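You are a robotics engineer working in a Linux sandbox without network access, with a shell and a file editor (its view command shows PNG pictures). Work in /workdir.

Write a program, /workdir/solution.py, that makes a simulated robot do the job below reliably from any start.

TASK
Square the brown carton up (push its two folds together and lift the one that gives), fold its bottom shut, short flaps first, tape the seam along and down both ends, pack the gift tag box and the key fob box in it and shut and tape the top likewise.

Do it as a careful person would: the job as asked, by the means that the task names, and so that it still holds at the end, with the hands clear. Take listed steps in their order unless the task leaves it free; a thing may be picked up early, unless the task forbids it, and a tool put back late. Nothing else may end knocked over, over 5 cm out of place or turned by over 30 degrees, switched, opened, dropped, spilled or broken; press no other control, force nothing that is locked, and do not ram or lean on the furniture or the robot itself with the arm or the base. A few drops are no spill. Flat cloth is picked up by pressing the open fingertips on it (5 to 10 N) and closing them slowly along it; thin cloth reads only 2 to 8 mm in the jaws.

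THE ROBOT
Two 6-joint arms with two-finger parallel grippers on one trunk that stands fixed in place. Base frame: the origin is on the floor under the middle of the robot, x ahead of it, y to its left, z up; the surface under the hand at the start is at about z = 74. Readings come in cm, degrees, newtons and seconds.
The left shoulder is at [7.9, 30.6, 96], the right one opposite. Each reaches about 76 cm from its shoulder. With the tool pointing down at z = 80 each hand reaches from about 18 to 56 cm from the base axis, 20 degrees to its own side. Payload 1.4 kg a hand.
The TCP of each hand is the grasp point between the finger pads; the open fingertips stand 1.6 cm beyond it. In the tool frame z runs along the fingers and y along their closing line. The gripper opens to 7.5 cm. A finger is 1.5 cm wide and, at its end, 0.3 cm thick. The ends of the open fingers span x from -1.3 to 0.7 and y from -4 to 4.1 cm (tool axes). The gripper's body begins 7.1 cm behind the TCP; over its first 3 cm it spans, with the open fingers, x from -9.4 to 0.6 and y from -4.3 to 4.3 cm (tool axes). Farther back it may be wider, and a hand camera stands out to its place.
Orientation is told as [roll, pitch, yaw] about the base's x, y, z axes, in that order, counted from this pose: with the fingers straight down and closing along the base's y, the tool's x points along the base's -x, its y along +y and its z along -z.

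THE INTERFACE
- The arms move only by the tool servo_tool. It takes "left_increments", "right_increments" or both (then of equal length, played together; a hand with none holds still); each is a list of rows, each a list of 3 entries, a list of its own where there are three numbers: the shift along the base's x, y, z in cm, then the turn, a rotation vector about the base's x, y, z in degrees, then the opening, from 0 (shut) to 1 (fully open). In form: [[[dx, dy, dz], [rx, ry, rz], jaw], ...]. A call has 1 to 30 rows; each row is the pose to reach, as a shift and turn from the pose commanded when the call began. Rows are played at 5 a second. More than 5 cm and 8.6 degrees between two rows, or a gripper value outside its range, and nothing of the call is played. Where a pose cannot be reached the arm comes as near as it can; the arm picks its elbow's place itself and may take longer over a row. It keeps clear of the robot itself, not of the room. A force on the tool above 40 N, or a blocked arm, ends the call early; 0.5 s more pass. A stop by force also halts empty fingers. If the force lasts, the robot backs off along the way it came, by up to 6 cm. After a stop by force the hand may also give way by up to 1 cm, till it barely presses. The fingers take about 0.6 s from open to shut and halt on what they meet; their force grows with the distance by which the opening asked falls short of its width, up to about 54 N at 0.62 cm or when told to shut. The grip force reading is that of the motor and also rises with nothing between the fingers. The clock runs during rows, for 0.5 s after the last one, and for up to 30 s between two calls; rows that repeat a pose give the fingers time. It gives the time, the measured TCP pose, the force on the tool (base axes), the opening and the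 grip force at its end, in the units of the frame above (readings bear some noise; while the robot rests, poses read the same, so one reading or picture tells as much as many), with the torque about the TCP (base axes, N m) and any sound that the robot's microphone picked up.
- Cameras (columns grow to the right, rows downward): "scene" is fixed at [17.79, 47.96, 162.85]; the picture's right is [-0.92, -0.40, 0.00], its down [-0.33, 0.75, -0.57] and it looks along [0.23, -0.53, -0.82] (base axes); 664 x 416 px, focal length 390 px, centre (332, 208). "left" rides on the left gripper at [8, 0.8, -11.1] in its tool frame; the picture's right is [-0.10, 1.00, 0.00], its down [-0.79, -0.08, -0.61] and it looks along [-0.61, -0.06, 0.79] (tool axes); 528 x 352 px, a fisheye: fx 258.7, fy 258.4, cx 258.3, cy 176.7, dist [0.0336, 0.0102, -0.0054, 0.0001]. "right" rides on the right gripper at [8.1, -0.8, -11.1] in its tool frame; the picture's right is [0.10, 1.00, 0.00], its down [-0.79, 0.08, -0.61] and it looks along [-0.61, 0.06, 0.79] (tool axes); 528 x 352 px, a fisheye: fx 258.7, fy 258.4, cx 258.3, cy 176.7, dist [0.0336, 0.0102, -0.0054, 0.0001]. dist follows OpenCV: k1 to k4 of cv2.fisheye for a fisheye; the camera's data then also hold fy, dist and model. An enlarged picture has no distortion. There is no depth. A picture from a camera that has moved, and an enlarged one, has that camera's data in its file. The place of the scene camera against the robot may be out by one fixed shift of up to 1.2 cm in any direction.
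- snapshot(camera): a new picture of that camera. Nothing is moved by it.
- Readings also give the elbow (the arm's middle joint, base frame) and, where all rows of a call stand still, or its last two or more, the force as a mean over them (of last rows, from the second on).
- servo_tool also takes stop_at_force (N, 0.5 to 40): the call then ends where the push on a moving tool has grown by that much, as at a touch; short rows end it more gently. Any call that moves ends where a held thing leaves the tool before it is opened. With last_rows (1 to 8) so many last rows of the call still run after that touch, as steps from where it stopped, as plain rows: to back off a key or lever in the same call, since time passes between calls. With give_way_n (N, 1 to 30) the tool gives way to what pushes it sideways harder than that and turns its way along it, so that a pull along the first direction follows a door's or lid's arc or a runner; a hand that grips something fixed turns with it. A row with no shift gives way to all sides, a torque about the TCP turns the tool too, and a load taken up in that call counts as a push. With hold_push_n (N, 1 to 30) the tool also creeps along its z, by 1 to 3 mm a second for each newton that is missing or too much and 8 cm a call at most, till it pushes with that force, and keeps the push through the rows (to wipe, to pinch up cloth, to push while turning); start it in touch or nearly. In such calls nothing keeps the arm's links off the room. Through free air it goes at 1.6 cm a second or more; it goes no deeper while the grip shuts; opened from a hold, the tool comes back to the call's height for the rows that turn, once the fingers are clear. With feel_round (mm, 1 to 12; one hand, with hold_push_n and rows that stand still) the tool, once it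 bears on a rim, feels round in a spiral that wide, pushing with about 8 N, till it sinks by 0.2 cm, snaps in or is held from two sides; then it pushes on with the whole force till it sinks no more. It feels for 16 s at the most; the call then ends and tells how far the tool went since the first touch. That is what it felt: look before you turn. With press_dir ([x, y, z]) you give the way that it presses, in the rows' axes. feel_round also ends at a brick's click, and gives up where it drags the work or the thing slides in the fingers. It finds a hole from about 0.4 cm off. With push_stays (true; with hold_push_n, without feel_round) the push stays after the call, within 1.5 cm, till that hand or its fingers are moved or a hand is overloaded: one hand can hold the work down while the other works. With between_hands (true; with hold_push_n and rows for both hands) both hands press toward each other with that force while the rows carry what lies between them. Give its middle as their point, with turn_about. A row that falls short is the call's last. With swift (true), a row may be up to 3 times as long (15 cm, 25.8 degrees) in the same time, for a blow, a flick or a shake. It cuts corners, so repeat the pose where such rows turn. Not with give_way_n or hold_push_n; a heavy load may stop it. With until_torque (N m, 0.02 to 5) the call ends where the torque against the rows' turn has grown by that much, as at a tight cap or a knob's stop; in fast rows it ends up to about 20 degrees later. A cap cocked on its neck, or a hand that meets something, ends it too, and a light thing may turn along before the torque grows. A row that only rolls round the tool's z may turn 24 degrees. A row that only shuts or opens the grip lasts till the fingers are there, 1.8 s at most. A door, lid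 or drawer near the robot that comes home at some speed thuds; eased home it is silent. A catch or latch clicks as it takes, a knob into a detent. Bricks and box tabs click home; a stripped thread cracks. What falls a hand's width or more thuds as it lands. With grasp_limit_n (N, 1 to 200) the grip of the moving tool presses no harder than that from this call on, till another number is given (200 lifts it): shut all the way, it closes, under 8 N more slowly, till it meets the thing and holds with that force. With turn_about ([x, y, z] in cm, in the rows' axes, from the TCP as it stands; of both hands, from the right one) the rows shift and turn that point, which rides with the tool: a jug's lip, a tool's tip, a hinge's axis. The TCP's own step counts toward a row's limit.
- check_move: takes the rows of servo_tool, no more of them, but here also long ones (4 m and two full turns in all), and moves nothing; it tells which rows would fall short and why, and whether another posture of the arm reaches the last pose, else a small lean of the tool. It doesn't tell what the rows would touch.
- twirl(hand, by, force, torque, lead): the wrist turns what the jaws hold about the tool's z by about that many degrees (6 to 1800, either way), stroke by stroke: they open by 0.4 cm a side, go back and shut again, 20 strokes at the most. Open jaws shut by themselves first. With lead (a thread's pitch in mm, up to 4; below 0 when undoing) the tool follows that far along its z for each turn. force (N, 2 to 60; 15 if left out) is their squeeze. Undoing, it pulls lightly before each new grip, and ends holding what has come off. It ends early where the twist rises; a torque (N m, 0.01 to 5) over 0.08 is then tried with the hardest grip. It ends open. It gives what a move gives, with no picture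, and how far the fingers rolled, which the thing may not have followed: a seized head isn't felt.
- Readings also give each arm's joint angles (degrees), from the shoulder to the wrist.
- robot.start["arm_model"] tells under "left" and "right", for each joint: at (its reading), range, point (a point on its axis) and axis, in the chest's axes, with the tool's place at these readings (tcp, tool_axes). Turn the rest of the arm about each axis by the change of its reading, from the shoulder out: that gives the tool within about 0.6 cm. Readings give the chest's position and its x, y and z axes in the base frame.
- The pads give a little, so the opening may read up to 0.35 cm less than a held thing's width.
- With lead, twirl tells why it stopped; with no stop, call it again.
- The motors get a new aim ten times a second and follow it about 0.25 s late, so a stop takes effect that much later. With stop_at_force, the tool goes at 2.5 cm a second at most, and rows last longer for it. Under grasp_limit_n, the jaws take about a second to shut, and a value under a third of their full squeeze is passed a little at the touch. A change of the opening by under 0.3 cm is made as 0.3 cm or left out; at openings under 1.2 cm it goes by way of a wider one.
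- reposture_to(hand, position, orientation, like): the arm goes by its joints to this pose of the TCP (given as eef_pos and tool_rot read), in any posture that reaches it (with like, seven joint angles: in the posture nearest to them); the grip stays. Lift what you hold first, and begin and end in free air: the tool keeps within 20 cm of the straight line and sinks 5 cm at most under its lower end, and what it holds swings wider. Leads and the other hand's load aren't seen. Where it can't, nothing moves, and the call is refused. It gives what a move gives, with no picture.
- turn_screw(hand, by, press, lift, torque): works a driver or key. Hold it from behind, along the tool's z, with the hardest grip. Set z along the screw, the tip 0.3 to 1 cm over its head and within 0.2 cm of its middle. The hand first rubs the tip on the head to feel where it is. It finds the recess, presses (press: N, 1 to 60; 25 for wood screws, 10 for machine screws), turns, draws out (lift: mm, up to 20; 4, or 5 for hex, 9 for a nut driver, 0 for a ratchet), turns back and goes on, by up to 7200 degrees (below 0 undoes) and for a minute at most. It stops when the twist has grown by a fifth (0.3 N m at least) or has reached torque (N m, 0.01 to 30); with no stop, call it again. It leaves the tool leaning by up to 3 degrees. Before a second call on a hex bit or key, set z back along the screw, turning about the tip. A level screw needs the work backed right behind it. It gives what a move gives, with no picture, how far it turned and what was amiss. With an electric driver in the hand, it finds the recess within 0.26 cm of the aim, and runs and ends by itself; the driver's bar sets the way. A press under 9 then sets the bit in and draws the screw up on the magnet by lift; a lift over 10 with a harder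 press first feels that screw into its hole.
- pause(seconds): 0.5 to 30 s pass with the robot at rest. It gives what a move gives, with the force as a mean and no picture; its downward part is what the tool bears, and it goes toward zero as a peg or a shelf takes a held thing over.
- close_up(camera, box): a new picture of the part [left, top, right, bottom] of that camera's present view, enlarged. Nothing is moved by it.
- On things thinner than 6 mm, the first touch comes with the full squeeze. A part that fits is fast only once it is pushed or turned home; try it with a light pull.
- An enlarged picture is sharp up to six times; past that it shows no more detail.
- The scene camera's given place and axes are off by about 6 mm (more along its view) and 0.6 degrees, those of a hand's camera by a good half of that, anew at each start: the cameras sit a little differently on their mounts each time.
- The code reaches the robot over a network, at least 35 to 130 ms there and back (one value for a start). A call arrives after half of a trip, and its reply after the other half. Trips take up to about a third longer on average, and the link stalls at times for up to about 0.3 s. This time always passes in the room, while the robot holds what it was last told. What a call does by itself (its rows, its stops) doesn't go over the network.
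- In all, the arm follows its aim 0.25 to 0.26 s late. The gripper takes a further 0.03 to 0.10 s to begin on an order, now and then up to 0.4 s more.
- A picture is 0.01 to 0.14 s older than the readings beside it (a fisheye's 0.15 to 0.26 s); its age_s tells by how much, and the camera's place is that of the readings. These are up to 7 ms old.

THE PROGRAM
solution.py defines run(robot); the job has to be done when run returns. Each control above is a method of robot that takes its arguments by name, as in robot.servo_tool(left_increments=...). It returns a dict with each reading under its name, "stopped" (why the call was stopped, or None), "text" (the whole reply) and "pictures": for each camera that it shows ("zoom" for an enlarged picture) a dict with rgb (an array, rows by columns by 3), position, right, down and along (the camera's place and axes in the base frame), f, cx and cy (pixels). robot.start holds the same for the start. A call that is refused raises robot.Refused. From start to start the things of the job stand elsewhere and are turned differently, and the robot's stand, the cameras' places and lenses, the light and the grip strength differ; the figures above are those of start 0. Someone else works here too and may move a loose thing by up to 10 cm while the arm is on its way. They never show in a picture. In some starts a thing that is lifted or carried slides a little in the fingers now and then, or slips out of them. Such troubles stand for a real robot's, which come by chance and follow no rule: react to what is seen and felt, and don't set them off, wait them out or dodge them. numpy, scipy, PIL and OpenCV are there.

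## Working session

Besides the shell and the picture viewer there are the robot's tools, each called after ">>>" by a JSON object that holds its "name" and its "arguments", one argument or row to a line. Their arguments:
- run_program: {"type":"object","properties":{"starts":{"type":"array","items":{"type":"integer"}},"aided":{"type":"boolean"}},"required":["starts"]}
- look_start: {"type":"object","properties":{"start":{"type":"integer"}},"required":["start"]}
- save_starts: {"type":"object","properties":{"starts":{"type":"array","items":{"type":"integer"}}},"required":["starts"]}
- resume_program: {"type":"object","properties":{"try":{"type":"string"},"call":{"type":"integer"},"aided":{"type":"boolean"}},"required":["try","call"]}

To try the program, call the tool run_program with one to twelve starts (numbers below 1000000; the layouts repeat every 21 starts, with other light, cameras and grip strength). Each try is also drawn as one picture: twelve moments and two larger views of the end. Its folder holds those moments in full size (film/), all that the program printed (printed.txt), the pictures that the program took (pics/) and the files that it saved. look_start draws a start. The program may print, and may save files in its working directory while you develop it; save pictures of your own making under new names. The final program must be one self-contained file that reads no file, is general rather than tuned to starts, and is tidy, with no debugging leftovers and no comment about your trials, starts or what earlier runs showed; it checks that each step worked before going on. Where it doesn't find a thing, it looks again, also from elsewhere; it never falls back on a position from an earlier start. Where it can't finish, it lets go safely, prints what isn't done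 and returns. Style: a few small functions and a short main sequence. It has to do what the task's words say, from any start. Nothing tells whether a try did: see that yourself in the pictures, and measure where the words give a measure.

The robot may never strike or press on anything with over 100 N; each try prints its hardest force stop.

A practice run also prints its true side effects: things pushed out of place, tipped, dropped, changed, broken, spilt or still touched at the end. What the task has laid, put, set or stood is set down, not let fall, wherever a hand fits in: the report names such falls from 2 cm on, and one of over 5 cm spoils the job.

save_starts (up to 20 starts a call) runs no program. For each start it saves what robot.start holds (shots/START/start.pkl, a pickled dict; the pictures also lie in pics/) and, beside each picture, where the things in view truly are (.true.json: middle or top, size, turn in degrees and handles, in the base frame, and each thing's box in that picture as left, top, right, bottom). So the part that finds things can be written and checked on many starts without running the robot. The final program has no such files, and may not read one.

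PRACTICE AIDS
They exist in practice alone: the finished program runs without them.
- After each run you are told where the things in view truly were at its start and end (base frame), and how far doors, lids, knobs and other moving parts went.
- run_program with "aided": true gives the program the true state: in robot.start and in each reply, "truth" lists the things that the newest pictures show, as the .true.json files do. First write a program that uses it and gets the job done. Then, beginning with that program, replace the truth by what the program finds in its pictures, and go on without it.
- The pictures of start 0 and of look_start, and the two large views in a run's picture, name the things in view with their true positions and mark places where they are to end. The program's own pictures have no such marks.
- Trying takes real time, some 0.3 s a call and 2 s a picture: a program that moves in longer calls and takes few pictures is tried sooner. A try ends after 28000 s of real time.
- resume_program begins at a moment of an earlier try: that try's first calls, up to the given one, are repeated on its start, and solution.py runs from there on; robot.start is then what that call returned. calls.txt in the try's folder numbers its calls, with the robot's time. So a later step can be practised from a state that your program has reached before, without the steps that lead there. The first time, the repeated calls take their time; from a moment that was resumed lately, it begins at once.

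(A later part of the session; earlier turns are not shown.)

```bash
cd /workdir; cat prog/a_model.py prog/b_rig.py
```

```text
"""Squares up a flat carton, shuts and tapes its bottom, packs two boxes in it, shuts and tapes its top.

Lengths are in cm, angles in degrees and forces in N, in the robot's base frame. Things are found by
fitting their outlines to the pictures of the two hand cameras. The joints are soft, so a push is
made by commanding the joint deflection that goes with it, and it is felt the same way.
"""
from collections import namedtuple
from contextlib import contextmanager, suppress
from functools import cached_property
from itertools import islice, product

import cv2
import numpy as np
from scipy.ndimage import map_coordinates
from scipy.optimize import least_squares
from scipy.spatial.distance import cdist
from scipy.spatial.transform import Rotation

X, Y, Z = np.eye(3)
NONE = np.zeros(3)
DOWN = np.diag([-1.0, 1.0, -1.0])
TABLE = 74.0


class Failed(Exception):
    """A step didn't work out."""


def check(condition, trouble):
    if not condition:
        raise Failed(trouble)


# ---------------------------------------------------------------- geometry

def vec(*values):
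    return np.array(values, float)


def length(v):
    return np.linalg.norm(v, axis=-1)


def unit(v):
    return v / max(length(v), 1e-9)


def sin(degrees):
    return np.sin(np.radians(degrees))


def cos(degrees):
    return np.cos(np.radians(degrees))


def bearing(v):
    return np.degrees(np.arctan2(v[1], v[0]))


def wrap(angle, near=0.0, period=360):
    return near + (angle - near + period / 2) % period - period / 2


def rot(axis, degrees):
    """Rotation about a unit axis; an array of angles gives a stack of matrices."""
    a = np.asarray(degrees, float)[..., None, None]
    K = np.array([[0, -axis[2], axis[1]], [axis[2], 0, -axis[0]], [-axis[1], axis[0], 0]])
    return np.eye(3) + sin(a) * K + (1 - cos(a)) * (K @ K)


def to_rotvec(R):
    return Rotation.from_matrix(R).as_rotvec(degrees=True)


def from_rotvec(v):
    return Rotation.from_rotvec(v, degrees=True).as_matrix()


def aim(azimuth, tilt, roll=0.0):
    """Tool axes: tilted from straight down toward an azimuth, then rolled about the fingers."""
    return rot(Z, azimuth) @ rot(Y, -tilt) @ DOWN @ rot(Z, roll)


class Frame:
    """A level frame at a pose (x, y, azimuth) and a height over the table; U is at the azimuth, V left of it."""

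    def __init__(self, pose, height=0.0):
        self.origin, self.azimuth, self.axes = vec(*pose[:2], TABLE + height), pose[2], rot(Z, pose[2])
        self.U, self.V = self.axes.T[:2]

    def __call__(self, u, v, z):
        return self.origin + self.axes @ vec(u, v, z)

    def of(self, point):
        return (point - self.origin) @ self.axes


def between(start, end):
    """Poses along the straight way from one to the other."""
    return np.linspace(start, end, int(length((vec(*end) - start) / vec(3, 3, 10))) + 2)


def near(pose, goal, distance, angle):
    return length(pose[:2] - goal[:2]) < distance and abs(wrap(pose[2] - goal[2], period=180)) < angle


class Solid(namedtuple("Solid", "centre axes half round", defaults=[False])):
    """A cuboid, or a disc about its third axis."""
    CUBE = np.array(list(product((-1, 1), repeat=3)))
    DISC = np.array([(cos(a), sin(a), z) for a in range(0, 360, 20) for z in (-1, 1)])

    def moved(self, R, shift):
        return self._replace(centre=R @ self.centre + shift, axes=R @ self.axes)

    def corners(self):
        return self.centre + ((self.DISC if self.round else self.CUBE) * self.half) @ self.axes.T

    def surface(self):
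        grid = np.array(list(product(*(np.linspace(-1, 1, int(half / 2) + 2) for half in self.half))))
        return self.corners() if self.round else self.centre + (grid * self.half) @ self.axes.T

    def distance(self, points):
        local = np.abs((points - self.centre) @ self.axes)
        if self.round:
            local[..., :2] = np.hypot(local[..., :1], local[..., 1:2]) * vec(1, 0)
        out = local - self.half
        return length(np.maximum(out, 0)) + np.minimum(out.max(-1), 0)


def block(low, high):
    return Solid((vec(*low) + high) / 2, np.eye(3), (vec(*high) - low) / 2)


# ---------------------------------------------------------------- the arms' build

LIMITS = np.array([[-148, 148], [-88, 118], [34, 175], [-88, 88], [-88, 88], [-118, 118]])
STIFFNESS = np.radians(vec(80, 80, 80, 10, 10, 10)) * 100  # N cm per degree
FRICTION = vec(50, 60, 50, 8, 8, 6)  # N cm
UPPER_ARM, FOREARM, WRIST, HAND = vec(0, 0, 26.4), vec(24.5, 0, 6), vec(7.4, 0, 0), vec(4.4, 0, 16.63)
TIP = vec(-0.3, 0, 1.6)
OPENING = 7.5


def forward(base, q):
    """Tool position and axes, and the points and axes of the six joints, for one or many postures."""
    q = np.moveaxis(q, -1, 0)
    swivel = rot(Z, q[0])
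    upper, fore, wrist = (swivel @ rot(Y, a) for a in (q[1], q[1] + q[2] - 90, q[1] + q[2] + q[3] - 90))
    R = wrist @ rot(Z, -q[4]) @ rot(X, q[5]) @ rot(Y, 90)
    chain = base + np.cumsum([swivel @ NONE, swivel @ X * 2, upper @ UPPER_ARM, fore @ FOREARM, wrist @ WRIST,
                              R @ NONE], axis=0)
    axes = [swivel @ Z, upper @ Y, upper @ Y, upper @ Y, -wrist @ Z, R @ Z]
    return chain[5] + R @ HAND, R, chain, np.array(axes)


def inverse(base, p, R):
    """Joint angles for a tool pose; beyond the arm's length the elbow comes out stretched, past its limit."""
    wrist = p - R @ HAND - base
    swivel = bearing(wrist)
    R, wrist = rot(Z, -swivel) @ R, rot(Z, -swivel) @ wrist
    sideways = -np.degrees(np.arcsin(np.clip(R[1, 2], -1, 1)))
    pitch = np.degrees(np.arctan2(-R[2, 2], R[0, 2]))
    roll = bearing(((rot(Y, pitch) @ rot(Z, -sideways)).T @ R[:, 1])[1:])
    x, _, z = wrist - rot(Y, pitch) @ WRIST - 2 * X
    a, b, d = length(UPPER_ARM), length(FOREARM), np.hypot(x, z)
    at_shoulder, at_elbow = np.degrees(np.arccos(np.clip([(a * a + d * d - b * b) / (2 * a * d),
                                                          (a * a + b * b - d * d) / (2 * a * b)], -1, 1)))
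    lift, elbow = bearing((z, x)) - at_shoulder, 180 - at_elbow + bearing(FOREARM[::2])
    return vec(swivel, lift, elbow, wrap(pitch - lift - elbow + 90), sideways, roll)


def margin(q):
    return np.minimum(q - LIMITS[:, 0], LIMITS[:, 1] - q).min()


def levers(base, q, point):
    """Joint torques per newton at a point that moves with the hand."""
    _, _, chain, axes = forward(base, q)
    return np.cross(axes, point - chain)


def hand_parts(jaw):
    """Surface points of the two fingers, the body, the motor and the camera, in the tool frame."""
    profile = [(1.6, -0.7, .25), (0.4, -1.7, .4), (-0.8, -2.8, .6), (-2, -3.8, 1), (-3.4, -5, 1.6),
               (-4.7, -7, 2.2), (-5.6, -9.5, 2.6)]
    finger = np.array([(x, jaw * OPENING / 2 + y, z) for z, back, thick in profile
                       for x in np.linspace(back, .65, int(1.8 - back / 2.5) + 1) for y in (0, thick)])
    body = [(x, y, z) for x in np.linspace(-9.5, .6, 5) for y in (-4.3, 0, 4.3) for z in (-7, -9.4)]
    motor = [(-4.4 + 3.5 * cos(a), 3.5 * sin(a), z) for a in range(0, 360, 60) for z in (-12, -16, -20)]
    camera = list(product((6.9, 10.1), (-1.9, 1.9), (-10.9, -14.1))) + [(x, 0, -12) for x in (1, 3, 5)]
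    return [finger, finger * vec(1, -1, 1), np.array(body), np.array(motor), np.array(camera)]


# ---------------------------------------------------------------- the things

CARD = 0.35
HALF_LENGTH, HALF_WIDTH, HALF_HEIGHT, FLAP = 11.0, 7.5, 5.05, 7.6
STANCES = {"standing": np.eye(3), "lying": np.column_stack([X, Z, -Y]), "on end": rot(Y, 90)}
ROLLER = vec(23.55, -3.35, 2.9)  # from the table under the middle of the tape gun's handle
ROOM = [block((-50, -200, 0), (200, 200, TABLE)), block((-15, -43, 0), (15, 43, 89)),
        block((-9, -3.5, 0), (-2, 3.5, 170)), block((69, -90, 0), (200, 60, 78)),
        block((74, -60, 0), (200, 20, 104))]


class Shape(namedtuple("Shape", "solids")):
    """A form that doesn't bend."""

    def bent(self, amounts):
        return self


class Form(namedtuple("Form", "stance shear far near short below", defaults=[0, 0, 0, 0])):
    """The carton's shape: its corner angle, and how far its two long flaps, its short flaps and the flaps
    of its other end are folded in. Its length lies at its azimuth."""

    def bent(self, amounts):
        """The form with its first four angles changed, each in units of how much it tends to vary."""
        play = 0 if self == FLAT else vec(10, 0, 0, 0) if self.stance == "lying" else vec(2, 10, 10, 10)
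        return Form(self.stance, *(self[1:5] + play * amounts), self.below)

    @cached_property
    def solids(self):
        slant = vec(cos(self.shear), sin(self.shear), 0)
        walls = [(-slant * HALF_WIDTH, X, HALF_LENGTH, HALF_HEIGHT, self.far),
                 (slant * HALF_WIDTH, -X, HALF_LENGTH, HALF_HEIGHT, self.near),
                 (X * HALF_LENGTH, slant, HALF_WIDTH, HALF_HEIGHT - CARD, self.short),
                 (-X * HALF_LENGTH, -slant, HALF_WIDTH, HALF_HEIGHT - CARD, self.short)]
        cards = []
        for middle, along, width, height, above in walls:
            inward = vec(-along[1], along[0], 0)
            middle = middle - inward * CARD / 2
            cards.append(Solid(middle, np.column_stack([along, Z, inward]), vec(width, height, CARD / 2)))
            for up, fold in ((Z, above), (-Z, self.below)):
                out, face = up * cos(fold) + inward * sin(fold), inward * cos(fold) - up * sin(fold)
                cards.append(Solid(middle + up * height + out * FLAP / 2, np.column_stack([along, out, face]),
                                   vec(width - .3, FLAP / 2, CARD / 2)))
        cards = [card.moved(STANCES[self.stance], 0) for card in cards]
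        lowest = min(card.centre[2] - np.abs(card.axes[2]) @ card.half for card in cards)
        cards = [card.moved(np.eye(3), -Z * lowest) for card in cards]
        if self == FLAT:  # only its upper layer shows, and the tips of the long flaps under it
            return cards[3:6] + cards[9:] + [card._replace(half=card.half - 2 * X) for card in cards[1:3]]
        return cards


FLAT = Form("lying", 2)


class Thing:
    """Something on the table: its colour, its shape and where it is believed to be."""
    coloured, doubted = slice(None), NONE

    def __init__(self, name, colour, form, pose):
        self.name, self.colour, self.form, self.pose = name, colour, form, vec(*pose)

    def solids(self, pose=None, form=None):
        frame = Frame(self.pose if pose is None else pose)
        return [solid.moved(frame.axes, frame.origin) for solid in (form or self.form).solids]

    def middle(self):
        return np.mean([solid.centre for solid in self.solids()[self.coloured]], axis=0)


class Box(Thing):
    """A small box, with its length at its azimuth. Grasps are tool poses in its own frame."""
    weight, squeeze, period, jaw, skews = 2.4, 28, 180, 1.0, (0, -14, 14)

    def __init__(self, name, colour, size, pose):
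        self.width, self.height, self.balance = size[1], size[2], Z * size[2] / 2
        self.grasps = [(self.balance + Z * high - rot(Z, way) @ X * sin(tilt) * 2, aim(way, tilt))
                       for high in (1.5, size[2] / 2) for tilt in (30, 15, 45, 0, 60, -15, -30, -45) for way in (0, 180)]
        super().__init__(name, colour, Shape([Solid(self.balance, np.eye(3), vec(*size) / 2 - .1)]), pose)


class Gun(Thing):
    """The tape gun as it lies, with its handle at its azimuth: handle, hub, roll, roller and side plate."""
    weight, squeeze, period, width, jaw, balance, coloured = 4.3, 200, 360, 2.2, .7, vec(11, 1.2, 2.9), slice(2)
    grasps = [(vec(3, 0, 2.4), aim(way, tilt))
              for way, tilts in ((0, (30, 20, 40, 10, 50, 0)), (180, (0, -15, 15, 30))) for tilt in tilts]
    skews = (0,)

    def __init__(self, name, colour, pose):
        solids = [block((-6, -1, 1.2), (7, 1, 4.6)), Solid(vec(13.05, 2.5, 5.2), np.eye(3), vec(3.8, 3.8, .3), True),
                  Solid(vec(13.05, 2.5, 2.9), np.eye(3), vec(5.45, 5.45, 2.4), True),
                  Solid(ROLLER, np.eye(3), vec(1.2, 1.2, 2.9), True), block((7, -4, 0), (23.5, 1, .5))]
        super().__init__(name, colour, Shape(solids), pose)
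        self.home = self.pose


# ---------------------------------------------------------------- moving

# A true tool pose; loads are the (point, force) pairs that act on the hand there.
Goal = namedtuple("Goal", "p R jaw loads", defaults=[None, ()])


def fingertip(tip, R, jaw=0.0, push=NONE):
    return Goal(tip - R @ TIP, R, jaw, [(tip, -push)])


class Arm:
    """One arm: its calibration, what it was last told and what it holds."""

    def __init__(self, rig, name, side):
        self.rig, self.name, self.side = rig, name, side
        self.shoulder = vec(6, 30 * side, 96)
        self.home = Goal(vec(25, 22 * side, 111), aim(-45 * side, 40), 1.0)
        self.errors = np.zeros(15)  # joint zeros, tool shift, camera shift, camera turn
        self.order, self.give = self.read(), np.zeros(6)  # the commanded angles, and how far loads bend them
        self.jaw, self.held, self.grasp, self.casts, self.adrift = 1.0, None, None, [], False
        middle = vec(35, 25 * side, 90)
        self.drift = np.radians(levers(self.shoulder, inverse(self.shoulder, middle, DOWN), middle))
        camera, (p, R, _, _) = rig.reading["pictures"][name], forward(self.shoulder, self.order)
        self.mount = R.T @ (camera["position"] - p), R.T @ camera_axes(camera)

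    @property
    def other(self):
        return self.rig.arms[self.side > 0]

    def base(self, errors=None):
        """The true shoulder: whatever the joint zeros, the readings are nearly right in the middle of the range."""
        errors = self.errors if errors is None else errors
        return self.shoulder + errors[6:9] - errors[:6] @ self.drift

    def read(self):
        R = Rotation.from_euler("xyz", self.rig.reading[self.name + "_tool_rot"], degrees=True).as_matrix() @ DOWN
        return inverse(self.shoulder, vec(*self.rig.reading[self.name + "_eef_pos"]), R)

    def anchor(self):
        """A call that ended early leaves the commanded pose unknown; this sets it anew, once there is room."""
        p, R = forward(self.shoulder, self.order)[:2]
        with suppress(self.rig.robot.Refused):
            self.rig.robot.reposture_to(hand=self.name, position=p.tolist(),
                                        orientation=Rotation.from_matrix(R @ DOWN).as_euler("xyz", degrees=True).tolist(),
                                        like=list(self.rig.reading[self.name + "_joint angles"]))
            self.adrift = False

    def joints(self):
        return self.read() + self.errors[:6]

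    def pose(self):
        return forward(self.base(), self.joints())[:2]

    def tip(self):
        p, R = self.pose()
        return p + R @ TIP

    def gap(self):
        return self.rig.reading[self.name + "_finger_gap"]

    def push(self, point, loads=()):
        """The force that the hand puts out at a point, beyond bearing the known loads."""
        base, q = self.base(), self.joints()
        torque = (self.order - self.read()) * STIFFNESS + sum(levers(base, q, at) @ force for at, force in loads)
        return np.linalg.lstsq(levers(base, q, point) / FRICTION[:, None], torque / FRICTION, rcond=None)[0]

    def solve(self, goal):
        """The command for a goal, and how far the goal's loads bend the joints."""
        q = inverse(self.base(), goal.p, goal.R)
        give = sum((levers(self.base(), q, at) @ force for at, force in goal.loads), np.zeros(6)) / STIFFNESS
        return q - give - self.errors[:6], give

    def slack(self, goals):
        return min(margin(self.solve(goal)[0]) for goal in goals)

    def move(self, *goals, **pace):
        self.rig.move({self: goals}, **pace)

    def grip(self, jaw, force=200):
        self.rig.play({self: [(self.order, jaw)]}, 1, 1, rest=4, grasp_limit_n=force)

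    def spheres(self, postures, jaw):
        """Centres and radii of spheres over the hand, what it holds and the links, for many postures."""
        p, R, chain, _ = forward(self.base(), postures)
        load = [(solid.surface() - self.grasp[0]) @ self.grasp[1] for solid in self.held.form.solids] if self.held else []
        points = np.vstack(hand_parts(jaw) + load)
        links = [chain[i] + (chain[i + 1] - chain[i]) * t for i, n in ((1, 3), (2, 6), (3, 2))
                 for t in np.linspace(0, 1, n + 1)[1:]]
        centres = np.concatenate([p[:, None] + points @ R.transpose(0, 2, 1), np.stack(links, 1)], 1)
        return centres, np.r_[np.zeros(len(points)), np.full(len(links), 3.5)]

    def clearance(self, postures, jaw, skip=None):
        """For each posture, the least distance to the room, the things, the other arm and the shoulder."""
        centres, radii = self.spheres(postures, jaw)
        things = [thing for thing in self.rig.things if thing not in (skip, self.held, self.other.held)]
        gaps = np.min([s.distance(centres) for s in ROOM + [s for thing in things for s in thing.solids()]], axis=0)
        points, sizes = self.other.spheres(self.other.joints()[None], self.other.jaw)
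        apart = (cdist(centres.reshape(-1, 3), points[0]) - sizes).min(1).reshape(gaps.shape) - 2.5
        own = np.where(radii, np.inf, length(centres - self.shoulder) - 5.5)
        return (np.min([gaps, apart, own], axis=0) - radii).min(1)

    def room(self, goals, jaw, skip=None):
        return self.clearance(np.array([inverse(self.base(), goal.p, goal.R) for goal in goals]), jaw, skip)

    def route(self, corners, jaw):
        """Postures along a route in joint space, and by how much it keeps clear of everything."""
        legs = [np.linspace(a, b, int(np.abs(b - a).max() / 3) + 2)[1:] for a, b in zip(corners, corners[1:])]
        postures = np.vstack([corners[0], *legs])
        gaps = self.clearance(postures, jaw)
        gone = np.r_[0, np.cumsum(length(np.diff(forward(NONE, postures)[0], axis=0)))]
        need = np.minimum(2.5, np.minimum(gaps[0] + gone / 6, gaps[-1] + (gone[-1] - gone) / 6) - .4)
        return postures, (gaps - need).min()

    def detours(self, start, end):
        """Routes to try: straight, over the top, by way of home, then through random postures."""
        def raised(q, height):
            p, R, _, _ = forward(NONE, q)
            return np.clip(inverse(NONE, p + Z * height, R), LIMITS[:, 0] + 8, LIMITS[:, 1] - 8)
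        yield [start, end]
        for height in (5, 10, 16):
            yield [start, raised((start + end) / 2, height), end]
            yield [start, raised(start, height), raised(end, height), end]
        yield [start, raised(start, 5), inverse(self.shoulder, *self.home[:2]), raised(end, 5), end]
        chance = np.random.default_rng(0)
        for spread in np.linspace(6, 30, 150):
            yield [start, *(raised(q + chance.normal(0, spread, 6), 6) for q in (start, end)), end]

    def travel(self, goal):
        """Goes to a goal through free air, round whatever is in the way."""
        (order, give), zeros = self.solve(goal), self.errors[:6]
        check(margin(order) >= 0, f"the {self.name} arm can't reach {goal.p.round()}")
        jaw, best = self.jaw if goal.jaw is None else goal.jaw, (None, -np.inf)
        for corners in self.detours(self.order + self.give + zeros, order + give + zeros):
            best = max(best, self.route(corners, max(jaw, self.jaw)), key=lambda route: route[1])
            if best[1] >= 0:
                break
        check(best[1] > -1, f"the {self.name} arm has no free way to {goal.p.round()}")
        postures = best[0] - np.linspace(self.give, give, len(best[0])) - zeros
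        self.give = give
        self.rig.play({self: [(q, jaw) for q in spaced(postures)]}, step=4.8, turn=8.4)

    def look(self):
        self.rig.call("pause", seconds=.5)
        return View(self, self.rig.robot.snapshot(camera=self.name)["pictures"][self.name])


class Rig:
    """The two arms and what is known of the things around them."""

    def __init__(self, robot):
        self.robot, self.reading, self.heard = robot, robot.start, []
        self.carton = Thing("brown carton", "brown", FLAT, (48, -22, -85))
        self.tags = Box("gift tag box", "green", (12.5, 5.2, 7.5), (50, 10, 0))
        self.fobs = Box("key fob box", "red", (11, 5, 6), (50, 10, 0))
        self.gun = Gun("tape gun", "blue", (43, -53, 0))
        self.things = [self.carton, self.tags, self.fobs, self.gun]
        self.arms = self.left, self.right = Arm(self, "left", 1), Arm(self, "right", -1)

    def call(self, control, **options):
        try:
            self.reading = getattr(self.robot, control)(**options)
        except self.robot.Refused as refusal:
            self.reading = {**self.reading, "text": "", "stopped": str(refusal)}
        lines = self.reading["text"].splitlines()
        self.heard += [sound for line in lines if line.startswith("heard:") for sound in line[6:].strip().split(", ")]
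        trouble = self.reading["stopped"] or next((line for line in lines if "out of reach" in line), None)
        for arm in self.arms if trouble else ():
            arm.order, arm.give, arm.adrift = arm.read(), np.zeros(6), True
        check(not trouble, trouble)

    def play(self, orders, step, turn, rest=0, **options):
        """Leads the arms together through lists of (joint command, jaw), on straight lines."""
        for arm in orders:
            if arm.adrift:
                arm.anchor()
        rows = {arm: [] for arm in orders}
        start = last = {arm: forward(arm.shoulder, arm.order)[:2] for arm in orders}
        for stage in zip(*orders.values()):
            ends = {arm: forward(arm.shoulder, q)[:2] for arm, (q, _) in zip(orders, stage)}
            legs = {arm: (p - last[arm][0], to_rotvec(R @ last[arm][1].T)) for arm, (p, R) in ends.items()}
            count = int(max(max(length(d) / step, length(w) / turn) for d, w in legs.values())) + 1
            for arm, (_, jaw) in zip(orders, stage):
                arm.jaw = arm.jaw if jaw is None else jaw
                (p, R), (d, w) = last[arm], legs[arm]
                rows[arm] += [(p + d * t, from_rotvec(w * t) @ R, float(arm.jaw)) for t in np.arange(1, count + 1) / count]
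            last = ends
        rows = {arm: way + way[-1:] * rest for arm, way in rows.items()}
        while any(rows.values()):
            count = min(min(30, within_half_turn(start[arm][1], way)) for arm, way in rows.items())
            for arm, way in rows.items():
                (p0, R0), rows[arm], start[arm] = start[arm], way[count:], way[count - 1][:2]
                options[arm.name + "_increments"] = [[(p - p0).tolist(), to_rotvec(R @ R0.T).tolist(), jaw]
                                                     for p, R, jaw in way[:count]]
                arm.order = inverse(arm.shoulder, *start[arm])
            self.call("servo_tool", **options)

    def move(self, ways, step=1.0, turn=6.0, rest=0):
        """Moves one arm, or both together, through lists of goals."""
        for arm, goals in ways.items():
            check(arm.slack(goals) >= 0, f"the {arm.name} arm can't reach all of the way to {goals[-1].p.round()}")
        for arm, goals in ways.items():
            arm.give = arm.solve(goals[-1])[1]
        self.play({arm: [(arm.solve(goal)[0], goal.jaw) for goal in goals] for arm, goals in ways.items()},
                  step, turn, rest)

    def travel(self, goals):
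        """Takes the arms to their goals one after the other; one that is in the way makes room."""
        arms = sorted(goals, key=lambda arm: -arm.room([goals[arm]], 1.0)[0])
        if arms[0].room([goals[arms[0]]], 1.0)[0] < 1.5:
            arms[0].other.travel(arms[0].other.home)
        for arm in arms:
            arm.travel(goals[arm])

    def both(self, goal, *stages, **pace):
        """Moves both arms through goal(arm, *stage) for each stage."""
        self.move({arm: [goal(arm, *stage) for stage in stages] for arm in self.arms}, **pace)


def within_half_turn(R0, rows):
    return next((i for i, row in enumerate(rows) if np.trace(row[1] @ R0.T) < -.9), len(rows))


def spaced(postures):
    """The same route with one posture for each row that the servo plays."""
    p, R, _, _ = forward(NONE, postures)
    turns = length(to_rotvec(R[1:] @ R[:-1].transpose(0, 2, 1)))
    rows = np.r_[0, np.cumsum(np.maximum(length(np.diff(p, axis=0)) / 3.5, turns / 7.5) + 1e-6)]
    marks = np.linspace(0, rows[-1], int(rows[-1]) + 2)[1:]
    return np.column_stack([np.interp(marks, rows, q) for q in postures.T])
```

```bash
cd /workdir; cat prog/c_see.py prog/d_handle.py prog/f_main.py
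```

```text
# ---------------------------------------------------------------- seeing

LENS, PICTURE = np.array([[260, 0, 400], [0, 260, 260], [0, 0, 1.0]]), (800, 360)
CAMERA, SIGHT = vec(8, 0, -11.1), vec(-sin(16), 0, cos(16))  # in the tool frame; the sight line clears the fingers

Colour = namedtuple("Colour", "hue span faint full tint")  # faint and full are saturations; the tint marks edges
COLOURS = {"brown": Colour(32, 11, .2, .27, X - Z), "green": Colour(155, 42, .22, .36, Y - X),
           "red": Colour(-8, 22, .2, .55, X - Y), "blue": Colour(215, 12, .36, .46, Z - X)}
ERROR_SIZES = np.repeat([.7, 2.5, .3, .25, .4], 3)
Edges = namedtuple("Edges", "view weights pixels normals sizes sought")
Fit = namedtuple("Fit", "count share overlap pose form")


def camera_axes(picture):
    return from_rotvec(to_rotvec(np.column_stack([picture[axis] for axis in ("right", "down", "along")])))


def sample(image, pixels, order=1):
    return map_coordinates(image, [pixels[..., 1], pixels[..., 0]], order=order)


def cover(outlines):
    mask = np.zeros(PICTURE[::-1], np.uint8)
    for pixels in outlines:
        cv2.fillConvexPoly(mask, cv2.convexHull(np.int32(pixels * 8)), 1, shift=3)
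    return mask


def colour_cast(rgb, free):
    """The logarithm of the colour that the nearly grey pixels have."""
    plain, cast = np.log(rgb[(free > 0) & (rgb.max(2) < 250) & (rgb.min(2) > 50)][::9]), np.zeros(3)
    for spread in (.5, .25, .15):
        grey = plain[np.ptp(plain - cast, axis=1) < spread]
        cast = grey.mean(0) if len(grey) > 200 else cast
    return cast - cast.mean()


def pale_card(rgb):
    """Daylight makes card look nearly grey, but it stays a little yellower than grey things."""
    red, green, blue = cv2.split(cv2.GaussianBlur(rgb, (0, 0), 1.5))
    yellower = 1 - (.56 * red + .44 * blue) / np.maximum(green, 1)
    return np.where((green > 120) & (red > blue) & (yellower < .06), np.clip(yellower / .012 - 1, -1, 1), -1)


def evidence(rgb, colour):
    """How much each pixel speaks for the colour, from -1 to 1; all but brown things carry pale labels."""
    hue, saturation, _ = cv2.split(cv2.cvtColor(rgb, cv2.COLOR_RGB2HSV))
    depth = np.clip((saturation - colour.faint) / (colour.full - colour.faint), -1, 1)
    own = np.where(np.abs(wrap(hue - colour.hue)) < colour.span, depth, -1)
    if colour is COLOURS["brown"]:
        return np.maximum(own, pale_card(rgb))
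    patches = cv2.findContours(np.uint8(own > .1), cv2.RETR_EXTERNAL, cv2.CHAIN_APPROX_SIMPLE)[0]
    return np.maximum(own, np.where(cover(patches), .3, -1))


class View:
    """A hand camera's picture with the lens's bending taken out and the robot's own parts blanked."""

    def __init__(self, arm, picture):
        self.arm, self.q = arm, arm.read()
        lens = np.array([[picture["f"], 0, picture["cx"] - .5], [0, picture["fy"], picture["cy"] - .5], [0, 0, 1]])
        maps = cv2.fisheye.initUndistortRectifyMap(lens, vec(*picture["dist"]), np.eye(3), LENS, PICTURE, cv2.CV_32F)
        rgb = cv2.remap(cv2.GaussianBlur(np.float32(picture["rgb"]), (0, 0), .6), *maps, cv2.INTER_LINEAR)
        (p, R), (centres, radii) = arm.pose(), arm.other.spheres(arm.other.joints()[None], arm.other.jaw)
        parts = [p + part @ R.T for part in hand_parts(arm.gap() / OPENING)[:2]]
        parts += [centre + Solid.CUBE * (radius + 1.5) for centre, radius in zip(centres[0], radii)]
        blank = cover(self.project(part) for part in parts if self.local(part)[:, 2].min() > 1) | (rgb.max(2) < 4)
        self.free = 1 - cv2.dilate(blank, np.ones((11, 11)))
        arm.casts.append(colour_cast(rgb, self.free))
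        self.rgb = np.float32(rgb / np.exp(np.median(arm.casts, axis=0)))
        self.evidence = {name: evidence(self.rgb, colour) * self.free for name, colour in COLOURS.items()}
        self.tint = {name: self.rgb @ np.float32(colour.tint) for name, colour in COLOURS.items()}

    def local(self, points, errors=None):
        errors = self.arm.errors if errors is None else errors
        (p, R, _, _), (place, axes) = forward(self.arm.base(errors), self.q + errors[:6]), self.arm.mount
        return (points - p - R @ (place + errors[9:12])) @ (R @ from_rotvec(errors[12:]) @ axes)

    def project(self, points, errors=None):
        seen = self.local(points, errors) @ LENS.T
        return seen[..., :2] / np.maximum(seen[..., 2:], 1)


def shown(thing, pose=None, form=None):
    return thing.solids(pose, form)[thing.coloured]


def corners_of(solids):
    return np.vstack([solid.corners() for solid in solids])


def outline(view, solids):
    """Points along the silhouette, as weights of the corners, with their pixels and outward normals."""
    corners = corners_of(solids)
    pixels, picks, local = view.project(corners), np.eye(len(corners)), view.local(corners)
    hulls, weights, normals, first = [], [], [], 0
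    for solid in solids:
        own = first + np.arange(len(solid.corners()))
        first += len(own)
        if solid.half[2] < CARD:  # a card's cut edges are dark: only its nearer face shows its colour
            own = min(own[::2], own[1::2], key=lambda face: length(local[face].mean(0)))
        hulls.append(own[cv2.convexHull(np.float32(pixels[own]), returnPoints=False)[:, 0]])
        for a, b in zip(hulls[-1], np.roll(hulls[-1], -1)):
            count = min(int(length(pixels[b] - pixels[a]) / 5 + .5), 30)
            shares = (np.arange(count)[:, None] + .5) / max(count, 1)
            weights.append(picks[a] * (1 - shares) + picks[b] * shares)
            normals.append(np.tile(unit(pixels[b] - pixels[a])[::-1] * vec(1, -1), (count, 1)))
    weights, normals = np.vstack(weights), np.vstack(normals)
    body, pixels = cover(pixels[hull] for hull in hulls), view.project(weights @ corners)
    outside = np.max([sample(body, pixels + normals * reach, 0) for reach in (3, 7)], axis=0)
    seen = sample(view.free, pixels, 0) * sample(body, pixels - 3 * normals, 0) > outside
    return weights[seen], pixels[seen], normals[seen]


def match(view, colour, solids, window):
    """Where the picture has the colour's edge, within a window across the silhouette that widens nearby."""
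    weights, pixels, normals = outline(view, solids)
    sizes = np.clip(30 / view.local(weights @ corners_of(solids))[:, 2], 1, 2)
    steps = np.arange(-2 * window - 3, 2 * window + 3.1, .5)

    def across(image, shift, order=1):
        return sample(image, pixels[:, None] + normals[:, None] * (steps + shift)[:, None], order)
    tint = view.tint[colour]
    drop = across(tint, -1.5) - across(tint, 1.5)
    likely = drop * (across(tint, 3) < .6 * across(tint, -3)) * (across(view.evidence[colour], -3, 0) > 0)
    likely *= across(view.free, 3, 0) * (np.abs(steps) <= window * sizes[:, None])
    peak = likely.max(1, keepdims=True)
    crest = np.maximum(drop - .6 * peak, 1e-9) * (np.abs(steps - steps[likely.argmax(1), None]) < 3)
    pixels, found = pixels + normals * (crest @ steps / crest.sum(1))[:, None], peak[:, 0] > 4
    return Edges(view, weights[found], pixels[found], normals[found], sizes[found], len(pixels))


def misfit(edges, corners, errors=None):
    return ((edges.view.project(edges.weights @ corners, errors) - edges.pixels) * edges.normals).sum(1) / edges.sizes


def overlap(views, colour, solids):
    """How many pixels within the silhouette have the colour, less those that haven't."""
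    return sum((view.evidence[colour] * cover(view.project(s.corners()) for s in solids)).sum() for view in views)


def rough_poses(thing, form, views, spans):
    """The likeliest poses on a grid about the believed one: those where most of the thing has its colour."""
    solids = shown(thing, NONE, form)
    inner = np.vstack([s.centre + (s.corners() - s.centre) * share for s in solids for share in (.8, .4)])
    inner = inner[np.random.default_rng(0).permutation(len(inner))[:64]]
    grid = [np.arange(-(span // step), span // step + 1) * step for span, step in zip(spans, (1.2, 1.2, 7))]
    offsets = np.array(list(product(*grid)))
    poses = thing.pose + offsets
    points = inner @ rot(Z, -poses[:, 2]) + (poses * vec(1, 1, 0))[:, None]
    score = sum(sample(view.evidence[thing.colour], view.project(points), 0).sum(1) for view in views)
    score = score - length(offsets / spans)
    for _ in range(4):
        best = poses[score.argmax()]
        yield best
        score[length((poses - best) / vec(4, 4, 25)) < 1] = -np.inf


def refine(thing, form, views, start):
    """Fits the pose, and how the form is bent, to the edges in the pictures."""
    def misfits(x):
        corners = corners_of(shown(thing, x[:3], form.bent(x[3:])))
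        return np.concatenate([misfit(e, corners) for e in edges])

    def residuals(x):
        tamed = np.arctan(misfits(x) * 2 / window) * window / 2
        return np.r_[tamed * 3 / np.sqrt(len(tamed) + 15), (x - prior) / sizes]
    x = prior = np.r_[start, 0, 0, 0, 0]
    sizes = vec(1, 1, 3, 1, 1, 1, 1)
    for window in (16, 10, 6, 4):
        edges = [match(view, thing.colour, shown(thing, x[:3], form.bent(x[3:])), window) for view in views]
        x = least_squares(residuals, x, x_scale=sizes, max_nfev=6).x
    count, pose, form = (np.abs(misfits(x)) < 2.5).sum(), x[:3], form.bent(x[3:])
    share = count / max(sum(e.sought for e in edges), 1)
    return Fit(count, share, overlap(views, thing.colour, shown(thing, pose, form)), pose, form)


def worth(fit):
    return fit.overlap * (1 + fit.share)


def best_fit(thing, form, views, spans):
    fits = [refine(thing, form, views, thing.pose)]
    for pose in rough_poses(thing, form, views, spans):
        if not any(near(pose, fit.pose, 2, 8) and fit.share > .5 for fit in fits):
            fits.append(refine(thing, form, views, pose))
        if max(fits, key=worth).share > .7:
            break
    return max(fits, key=worth)


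def recognise(thing, views, forms=(), spans=(11, 11, 35)):
    """Updates the thing's pose, and which of the forms it has, and tells whether the pictures show it."""
    fit = max((best_fit(thing, form, views, spans) for form in forms or [thing.form]), key=worth)
    found = fit.count >= 15 and fit.share >= .45 and fit.overlap > 0
    if found:
        thing.pose, thing.form = fit.pose, fit.form
    return found


def viewpoints(arm, thing):
    """Free postures from which the hand's camera has the thing above the fingers."""
    target, goals = thing.middle(), []
    distances = (38, 46) if target[2] > TABLE + 6 else (27, 35, 45)
    for azimuth, steep, distance, roll in product(range(-120, 121, 15), (10, 25, 40, 55), distances, (-30, 0, 30)):
        R = aim(azimuth, steep - 16, roll)
        goals.append(Goal(target - R @ (SIGHT * distance + CAMERA), R, 1.0))
    options = [(inverse(arm.base(), goal.p, goal.R), goal) for goal in goals]
    options = [(q, goal) for q, goal in options if margin(q) > 8 and q[2] > 55]
    free = arm.clearance(np.array([q for q, _ in options]), 1.0) > 4.5 if options else []
    return [option for option, ok in zip(options, free) if ok]


def survey(arm, thing):
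    """Pictures of the thing: from the nearest place, then from postures that differ as much as they can."""
    taken = []
    while options := viewpoints(arm, thing):
        q, goal = (max(options, key=lambda option: length(option[0] - taken).min()) if taken else
                   min(options, key=lambda option: length(option[0] - arm.joints())))
        taken.append(q)
        arm.travel(goal)
        yield arm.look()


def find(thing, arms, forms=(), spans=(11, 11, 35)):
    """Looks for the thing about its believed place; if it isn't there, looks again, more widely and from elsewhere."""
    surveys, views, found = [survey(arm, thing) for arm in arms], [], False
    for wider in (1, 1.4, 1.8, 1.8):
        pose, views = thing.pose, views[-len(arms):] + [view for pictures in surveys for view in islice(pictures, 1)]
        if views and recognise(thing, views, forms, vec(*spans) * wider):
            found = True
            if near(thing.pose, pose, 5, 30):
                break
    check(found, f"the {thing.name} isn't to be seen")
    return views


def confirm(thing, arms):
    """Looks from where the hands are, just before they touch the thing, as it may have been moved, and tells
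    where it seems to be. This close view is overruled where better ones have since found it in the same place."""
    pose, form, doubted = thing.pose, thing.form, thing.doubted
    found = recognise(thing, [arm.look() for arm in arms])
    seen, thing.pose, thing.form = thing.pose, pose, form
    if found and near(seen, pose, 2.1, 11):
        return seen
    thing.doubted = pose
    check(near(doubted, pose, 1.5, 5), f"the {thing.name} may have been moved")
    return pose


def calibrate(rig, count):
    """Fits the errors of both arms and their cameras, and the flat carton's pose, to many pictures of it."""
    def residuals(x):
        corners, errors = corners_of(shown(carton, x[:3])), dict(zip(rig.arms, x[3:].reshape(2, -1)))
        return np.concatenate([misfit(e, corners, errors[e.view.arm]) * .4 for e in edges] + [x[3:] / sizes[3:]])
    carton, views, sizes = rig.carton, [], np.r_[1, 1, 2, ERROR_SIZES, ERROR_SIZES]
    for arm in rig.arms:
        arm.other.travel(arm.other.home)
        views += [arm.other.look(), *islice(survey(arm, carton), count)]
    poses = [next(rough_poses(carton, FLAT, [view], (11, 11, 21))) for view in views]
    for window in (20, 16, 8, 4, 3):
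        edges = [match(view, carton.colour, shown(carton, pose), window) for view, pose in zip(views, poses)]
        x = least_squares(residuals, np.r_[carton.pose, rig.left.errors, rig.right.errors], loss="soft_l1",
                          f_scale=window / 10, x_scale=sizes, max_nfev=8).x
        carton.pose, (rig.left.errors, rig.right.errors) = x[:3], x[3:].reshape(2, -1)
        poses = [carton.pose] * len(views)
    return (np.abs(residuals(x)[:-30]) < .6).sum() / max(sum(e.sought for e in edges), 1)


# ---------------------------------------------------------------- handling things

def tries(what, done, count=4):
    """Counts attempts until the thing is done."""
    for attempt in range(count):
        if done():
            return
        yield attempt
    check(done(), f"it didn't work to {what}")


@contextmanager
def careful(rig):
    """Whatever goes wrong within, the hands end free, so that they can look and try again."""
    try:
        yield
    except Failed as trouble:
        print("Trouble:", trouble)
        let_go(rig)


def let_go(rig):
    """Takes the force off, lays back what is still held and draws the hands away."""
    for arm in rig.arms[::-1]:
        for _ in range(3):
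            if arm.held and abs(arm.gap() - arm.held.width) > .8:
                frame = held_frame(arm)
                arm.held.pose, arm.held = vec(*frame.origin[:2], bearing(frame.axes[:, 0])), None
            with suppress(Failed):
                (lay_back if arm.held else back_off)(arm)
                break


def back_off(arm, distance=5):
    p, R = arm.pose()
    jaw = max(arm.jaw, min(1, (arm.gap() + 1.5) / OPENING))
    ways = [[Goal(p, R, jaw), Goal(p + way * distance, R, jaw)] for way in (-R @ Z, unit(Z - R @ Z), Z, NONE)]
    arm.move(*max(ways, key=lambda goals: min(arm.slack(goals), 1) + min(arm.room(goals, jaw)[1], 1)), step=1.5)


def grasping(grasp, frame, jaw=None):
    return Goal(frame(*grasp[0]), frame.axes @ grasp[1], jaw)


def holding(thing, grasp, frame, *loads):
    return grasping(grasp, frame)._replace(loads=[(frame(*thing.balance), -Z * thing.weight), *loads])


def held_frame(arm):
    (p, R), (place, axes), frame = arm.pose(), arm.grasp, Frame(NONE)
    frame.axes = R @ axes.T
    frame.origin = p - frame.axes @ place
    return frame


def take(arm, thing, grasp, skew=0):
    """Grips the thing; fingers that come down askew turn it by that much."""
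    arm.travel(grasping(grasp, Frame(thing.pose + Z * skew, 8), 1.0))
    thing.pose = confirm(thing, [arm]) + Z * skew
    arm.move(*(grasping(grasp, Frame(thing.pose, lift), thing.jaw) for lift in (7, 0)))
    arm.grip(0, thing.squeeze)
    check(abs(arm.gap() - thing.width) < .6, f"the {thing.name} isn't in the fingers")
    arm.held, arm.grasp = thing, grasp


def put_down(arm, pose):
    thing, grasp = arm.held, arm.grasp
    arm.move(*(holding(thing, grasp, Frame(pose, lift)) for lift in (.5, 0)), grasping(grasp, Frame(pose)), step=.6)
    arm.held, thing.pose = None, vec(*pose)
    arm.grip((thing.width + 1.5) / OPENING)
    arm.move(grasping(grasp, Frame(pose, 8)), step=2)


def lay_back(arm):
    arm.travel(holding(arm.held, arm.grasp, Frame(arm.held.pose, 10)))
    put_down(arm, arm.held.pose)


def carry(arm, end):
    """Carries the held thing just over the table, round other things, or else over them."""
    start = arm.held.pose
    vias = sorted(product(range(38, 62, 4), range(-58, 33, 5), (start[2], end[2])),
                  key=lambda via: length(via[:2] - start[:2]) + length(via[:2] - end[:2]))
    for lift, *corners in [(1.8, start, end), *((1.8, start, via, end) for via in vias[:50]), (10, start, end)]:
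        goals = [holding(arm.held, arm.grasp, Frame(pose, lift))
                 for leg in zip(corners, corners[1:]) for pose in between(*leg)]
        room = arm.room(goals, arm.held.width / OPENING)
        if room.min() > min(room[0], room[-1], 1.2) - .3 and arm.slack(goals) > 0:
            return arm.move(*goals, step=1.5)
    raise Failed(f"there is no way for the {arm.held.name}")


def room_for(rig, thing, place):
    points = np.vstack([solid.surface() for solid in thing.solids(place)])
    return min(solid.distance(points).min() for other in rig.things if other is not thing for solid in other.solids())


def plan_shift(rig, thing, arms, places):
    """The first free place that an arm can take the thing to, with that arm, its best grasp and skew."""
    def ease(option):
        arm, grasp, skew, end = option
        goals = [grasping(grasp, Frame(pose, lift)) for pose in (thing.pose + Z * skew, end) for lift in (0, 4, 8)]
        slack = arm.slack(goals) / 15
        return slack if slack < .1 else min(slack, arm.room(goals, thing.jaw, thing).min() / .7, 1 - abs(skew) / 30)
    for place in places:
        ends = [vec(*place) + Z * turn for turn in range(-720, 721, thing.period)
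                if abs(place[2] + turn - thing.pose[2]) <= 180]
        if room_for(rig, thing, place) > .8:
            best = max(product(arms, thing.grasps, thing.skews, ends), key=ease)
            if ease(best) > .2:
                return best
    return None


def relocate(rig, thing, arms, places, stopovers=(), tolerance=2.0):
    """Moves a box or the gun to one of the places, if need be by way of a stopover."""
    for _ in tries(f"move the {thing.name}", lambda: any(near(thing.pose, p, tolerance, 10) for p in places), 5):
        rig.travel({arm: arm.home for arm in rig.arms})
        plan = plan_shift(rig, thing, arms, [*places, *stopovers])
        check(plan, f"no hand can move the {thing.name}")
        arm, grasp, skew, end = plan
        with careful(rig):
            take(arm, thing, grasp, skew)
            carry(arm, end)
            put_down(arm, end)
            if recognise(thing, [arm.look()]):
                continue
        find(thing, [arm], spans=(16, 16, 100))


# ---------------------------------------------------------------- the job

def find_things(rig):
    """Finds everything roughly from above, calibrates on the flat carton, then finds the rest exactly."""
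    things, views = rig.things, [arm.look() for arm in rig.arms]
    rig.things = [Thing("working place", None, Shape([block((30, -75, 0), (70, 35, 8))]), NONE)]
    for arm in rig.arms:
        arm.travel(arm.home)
        views.append(arm.look())
    for thing, spans in ((rig.carton, (12, 24, 42)), (rig.tags, (20, 25, 90)), (rig.fobs, (20, 25, 90))):
        thing.pose = next(rough_poses(thing, thing.form, views, spans))
    check(any(calibrate(rig, 3) > .6 for _ in range(3)), "the carton isn't to be seen")
    find(rig.gun, [rig.right], spans=(16, 18, 42))
    rig.gun.home = rig.gun.pose
    for box in (rig.tags, rig.fobs):
        find(box, [rig.left], spans=(11, 11, 90))
    rig.things = things


def set_boxes_aside(rig):
    """Puts each box in its waiting place; one that is in the other's way goes to a stopover first."""
    def is_aside(box):
        return near(box.pose, places[box], 2, 10)
    stopovers = [(x, y, azimuth) for x in (50, 44, 56) for y in (12, 6, 18) for azimuth in (0, 30, -30)]
    places = {rig.fobs: vec(60.5, 21.5, -12), rig.tags: vec(61, 12.5, -12)}
    for _ in tries("set the boxes aside", lambda: all(map(is_aside, places))):
        rig.travel({arm: arm.home for arm in rig.arms})
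        box, other = sorted(places, key=lambda box: (is_aside(box), -room_for(rig, box, places[box])))
        if room_for(rig, box, places[box]) > .8 and plan_shift(rig, box, rig.arms, [places[box], *stopovers]):
            relocate(rig, box, rig.arms, [places[box]], stopovers)
        else:
            relocate(rig, other, rig.arms, [STAGING], stopovers)


def make_room(rig):
    """Sets the boxes and the gun aside and lays the carton in the middle, where both arms calibrate on it."""
    set_boxes_aside(rig)
    lay_out(rig, 5, 90)
    check(any(calibrate(rig, 6) > .7 for _ in range(2)), "the arms can't be calibrated")
    find(rig.gun, [rig.right])
    relocate(rig, rig.gun, [rig.right], [GUN_REST])


def shut_bottom(rig):
    turn_to(rig, Form("standing", 87.4), 90)
    fold_far_flap(rig, packed=False)
    fold_near_flap(rig)


def pack_boxes(rig):
    turn_to(rig, rig.carton.form._replace(stance="on end"), 180)
    turn_to(rig, Form("standing", 92.6, below=90), 180)
    pack(rig, rig.tags, 3.2, 4, 0, [(-1.5, 22, 15, 10), (-3.5, 13, 10, 3), (-5.5, 7, 12, 0), (-7, 1.3, 12, 0)])
    pack(rig, rig.fobs, 2.8, 0, .6, [(1.5, 22, 15, 10), (.8, 13, 10, 4), (.2, 7, 8, 2), (-.2, .9, 7, 0)])


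def shut_top(rig):
    fold_far_flap(rig, packed=True)
    fold_near_flap(rig)


def tidy_up(rig):
    relocate(rig, rig.gun, [rig.right], [rig.gun.home])
    for arm in rig.arms:
        arm.travel(arm.home)


STEPS = [("finding the things", find_things), ("making room", make_room), ("squaring the carton up", square_up),
         ("folding the bottom shut", shut_bottom), ("taping the bottom", tape_shut), ("packing the boxes", pack_boxes),
         ("folding the top shut", shut_top), ("taping the top", tape_shut)]


def run(robot):
    rig, left_to_do = Rig(robot), list(STEPS)
    with careful(rig):
        while left_to_do:
            left_to_do[0][1](rig)
            left_to_do.pop(0)
    with careful(rig):
        tidy_up(rig)
    print("Not done: " + ", ".join(name for name, _ in left_to_do) if left_to_do else "Done.")
```

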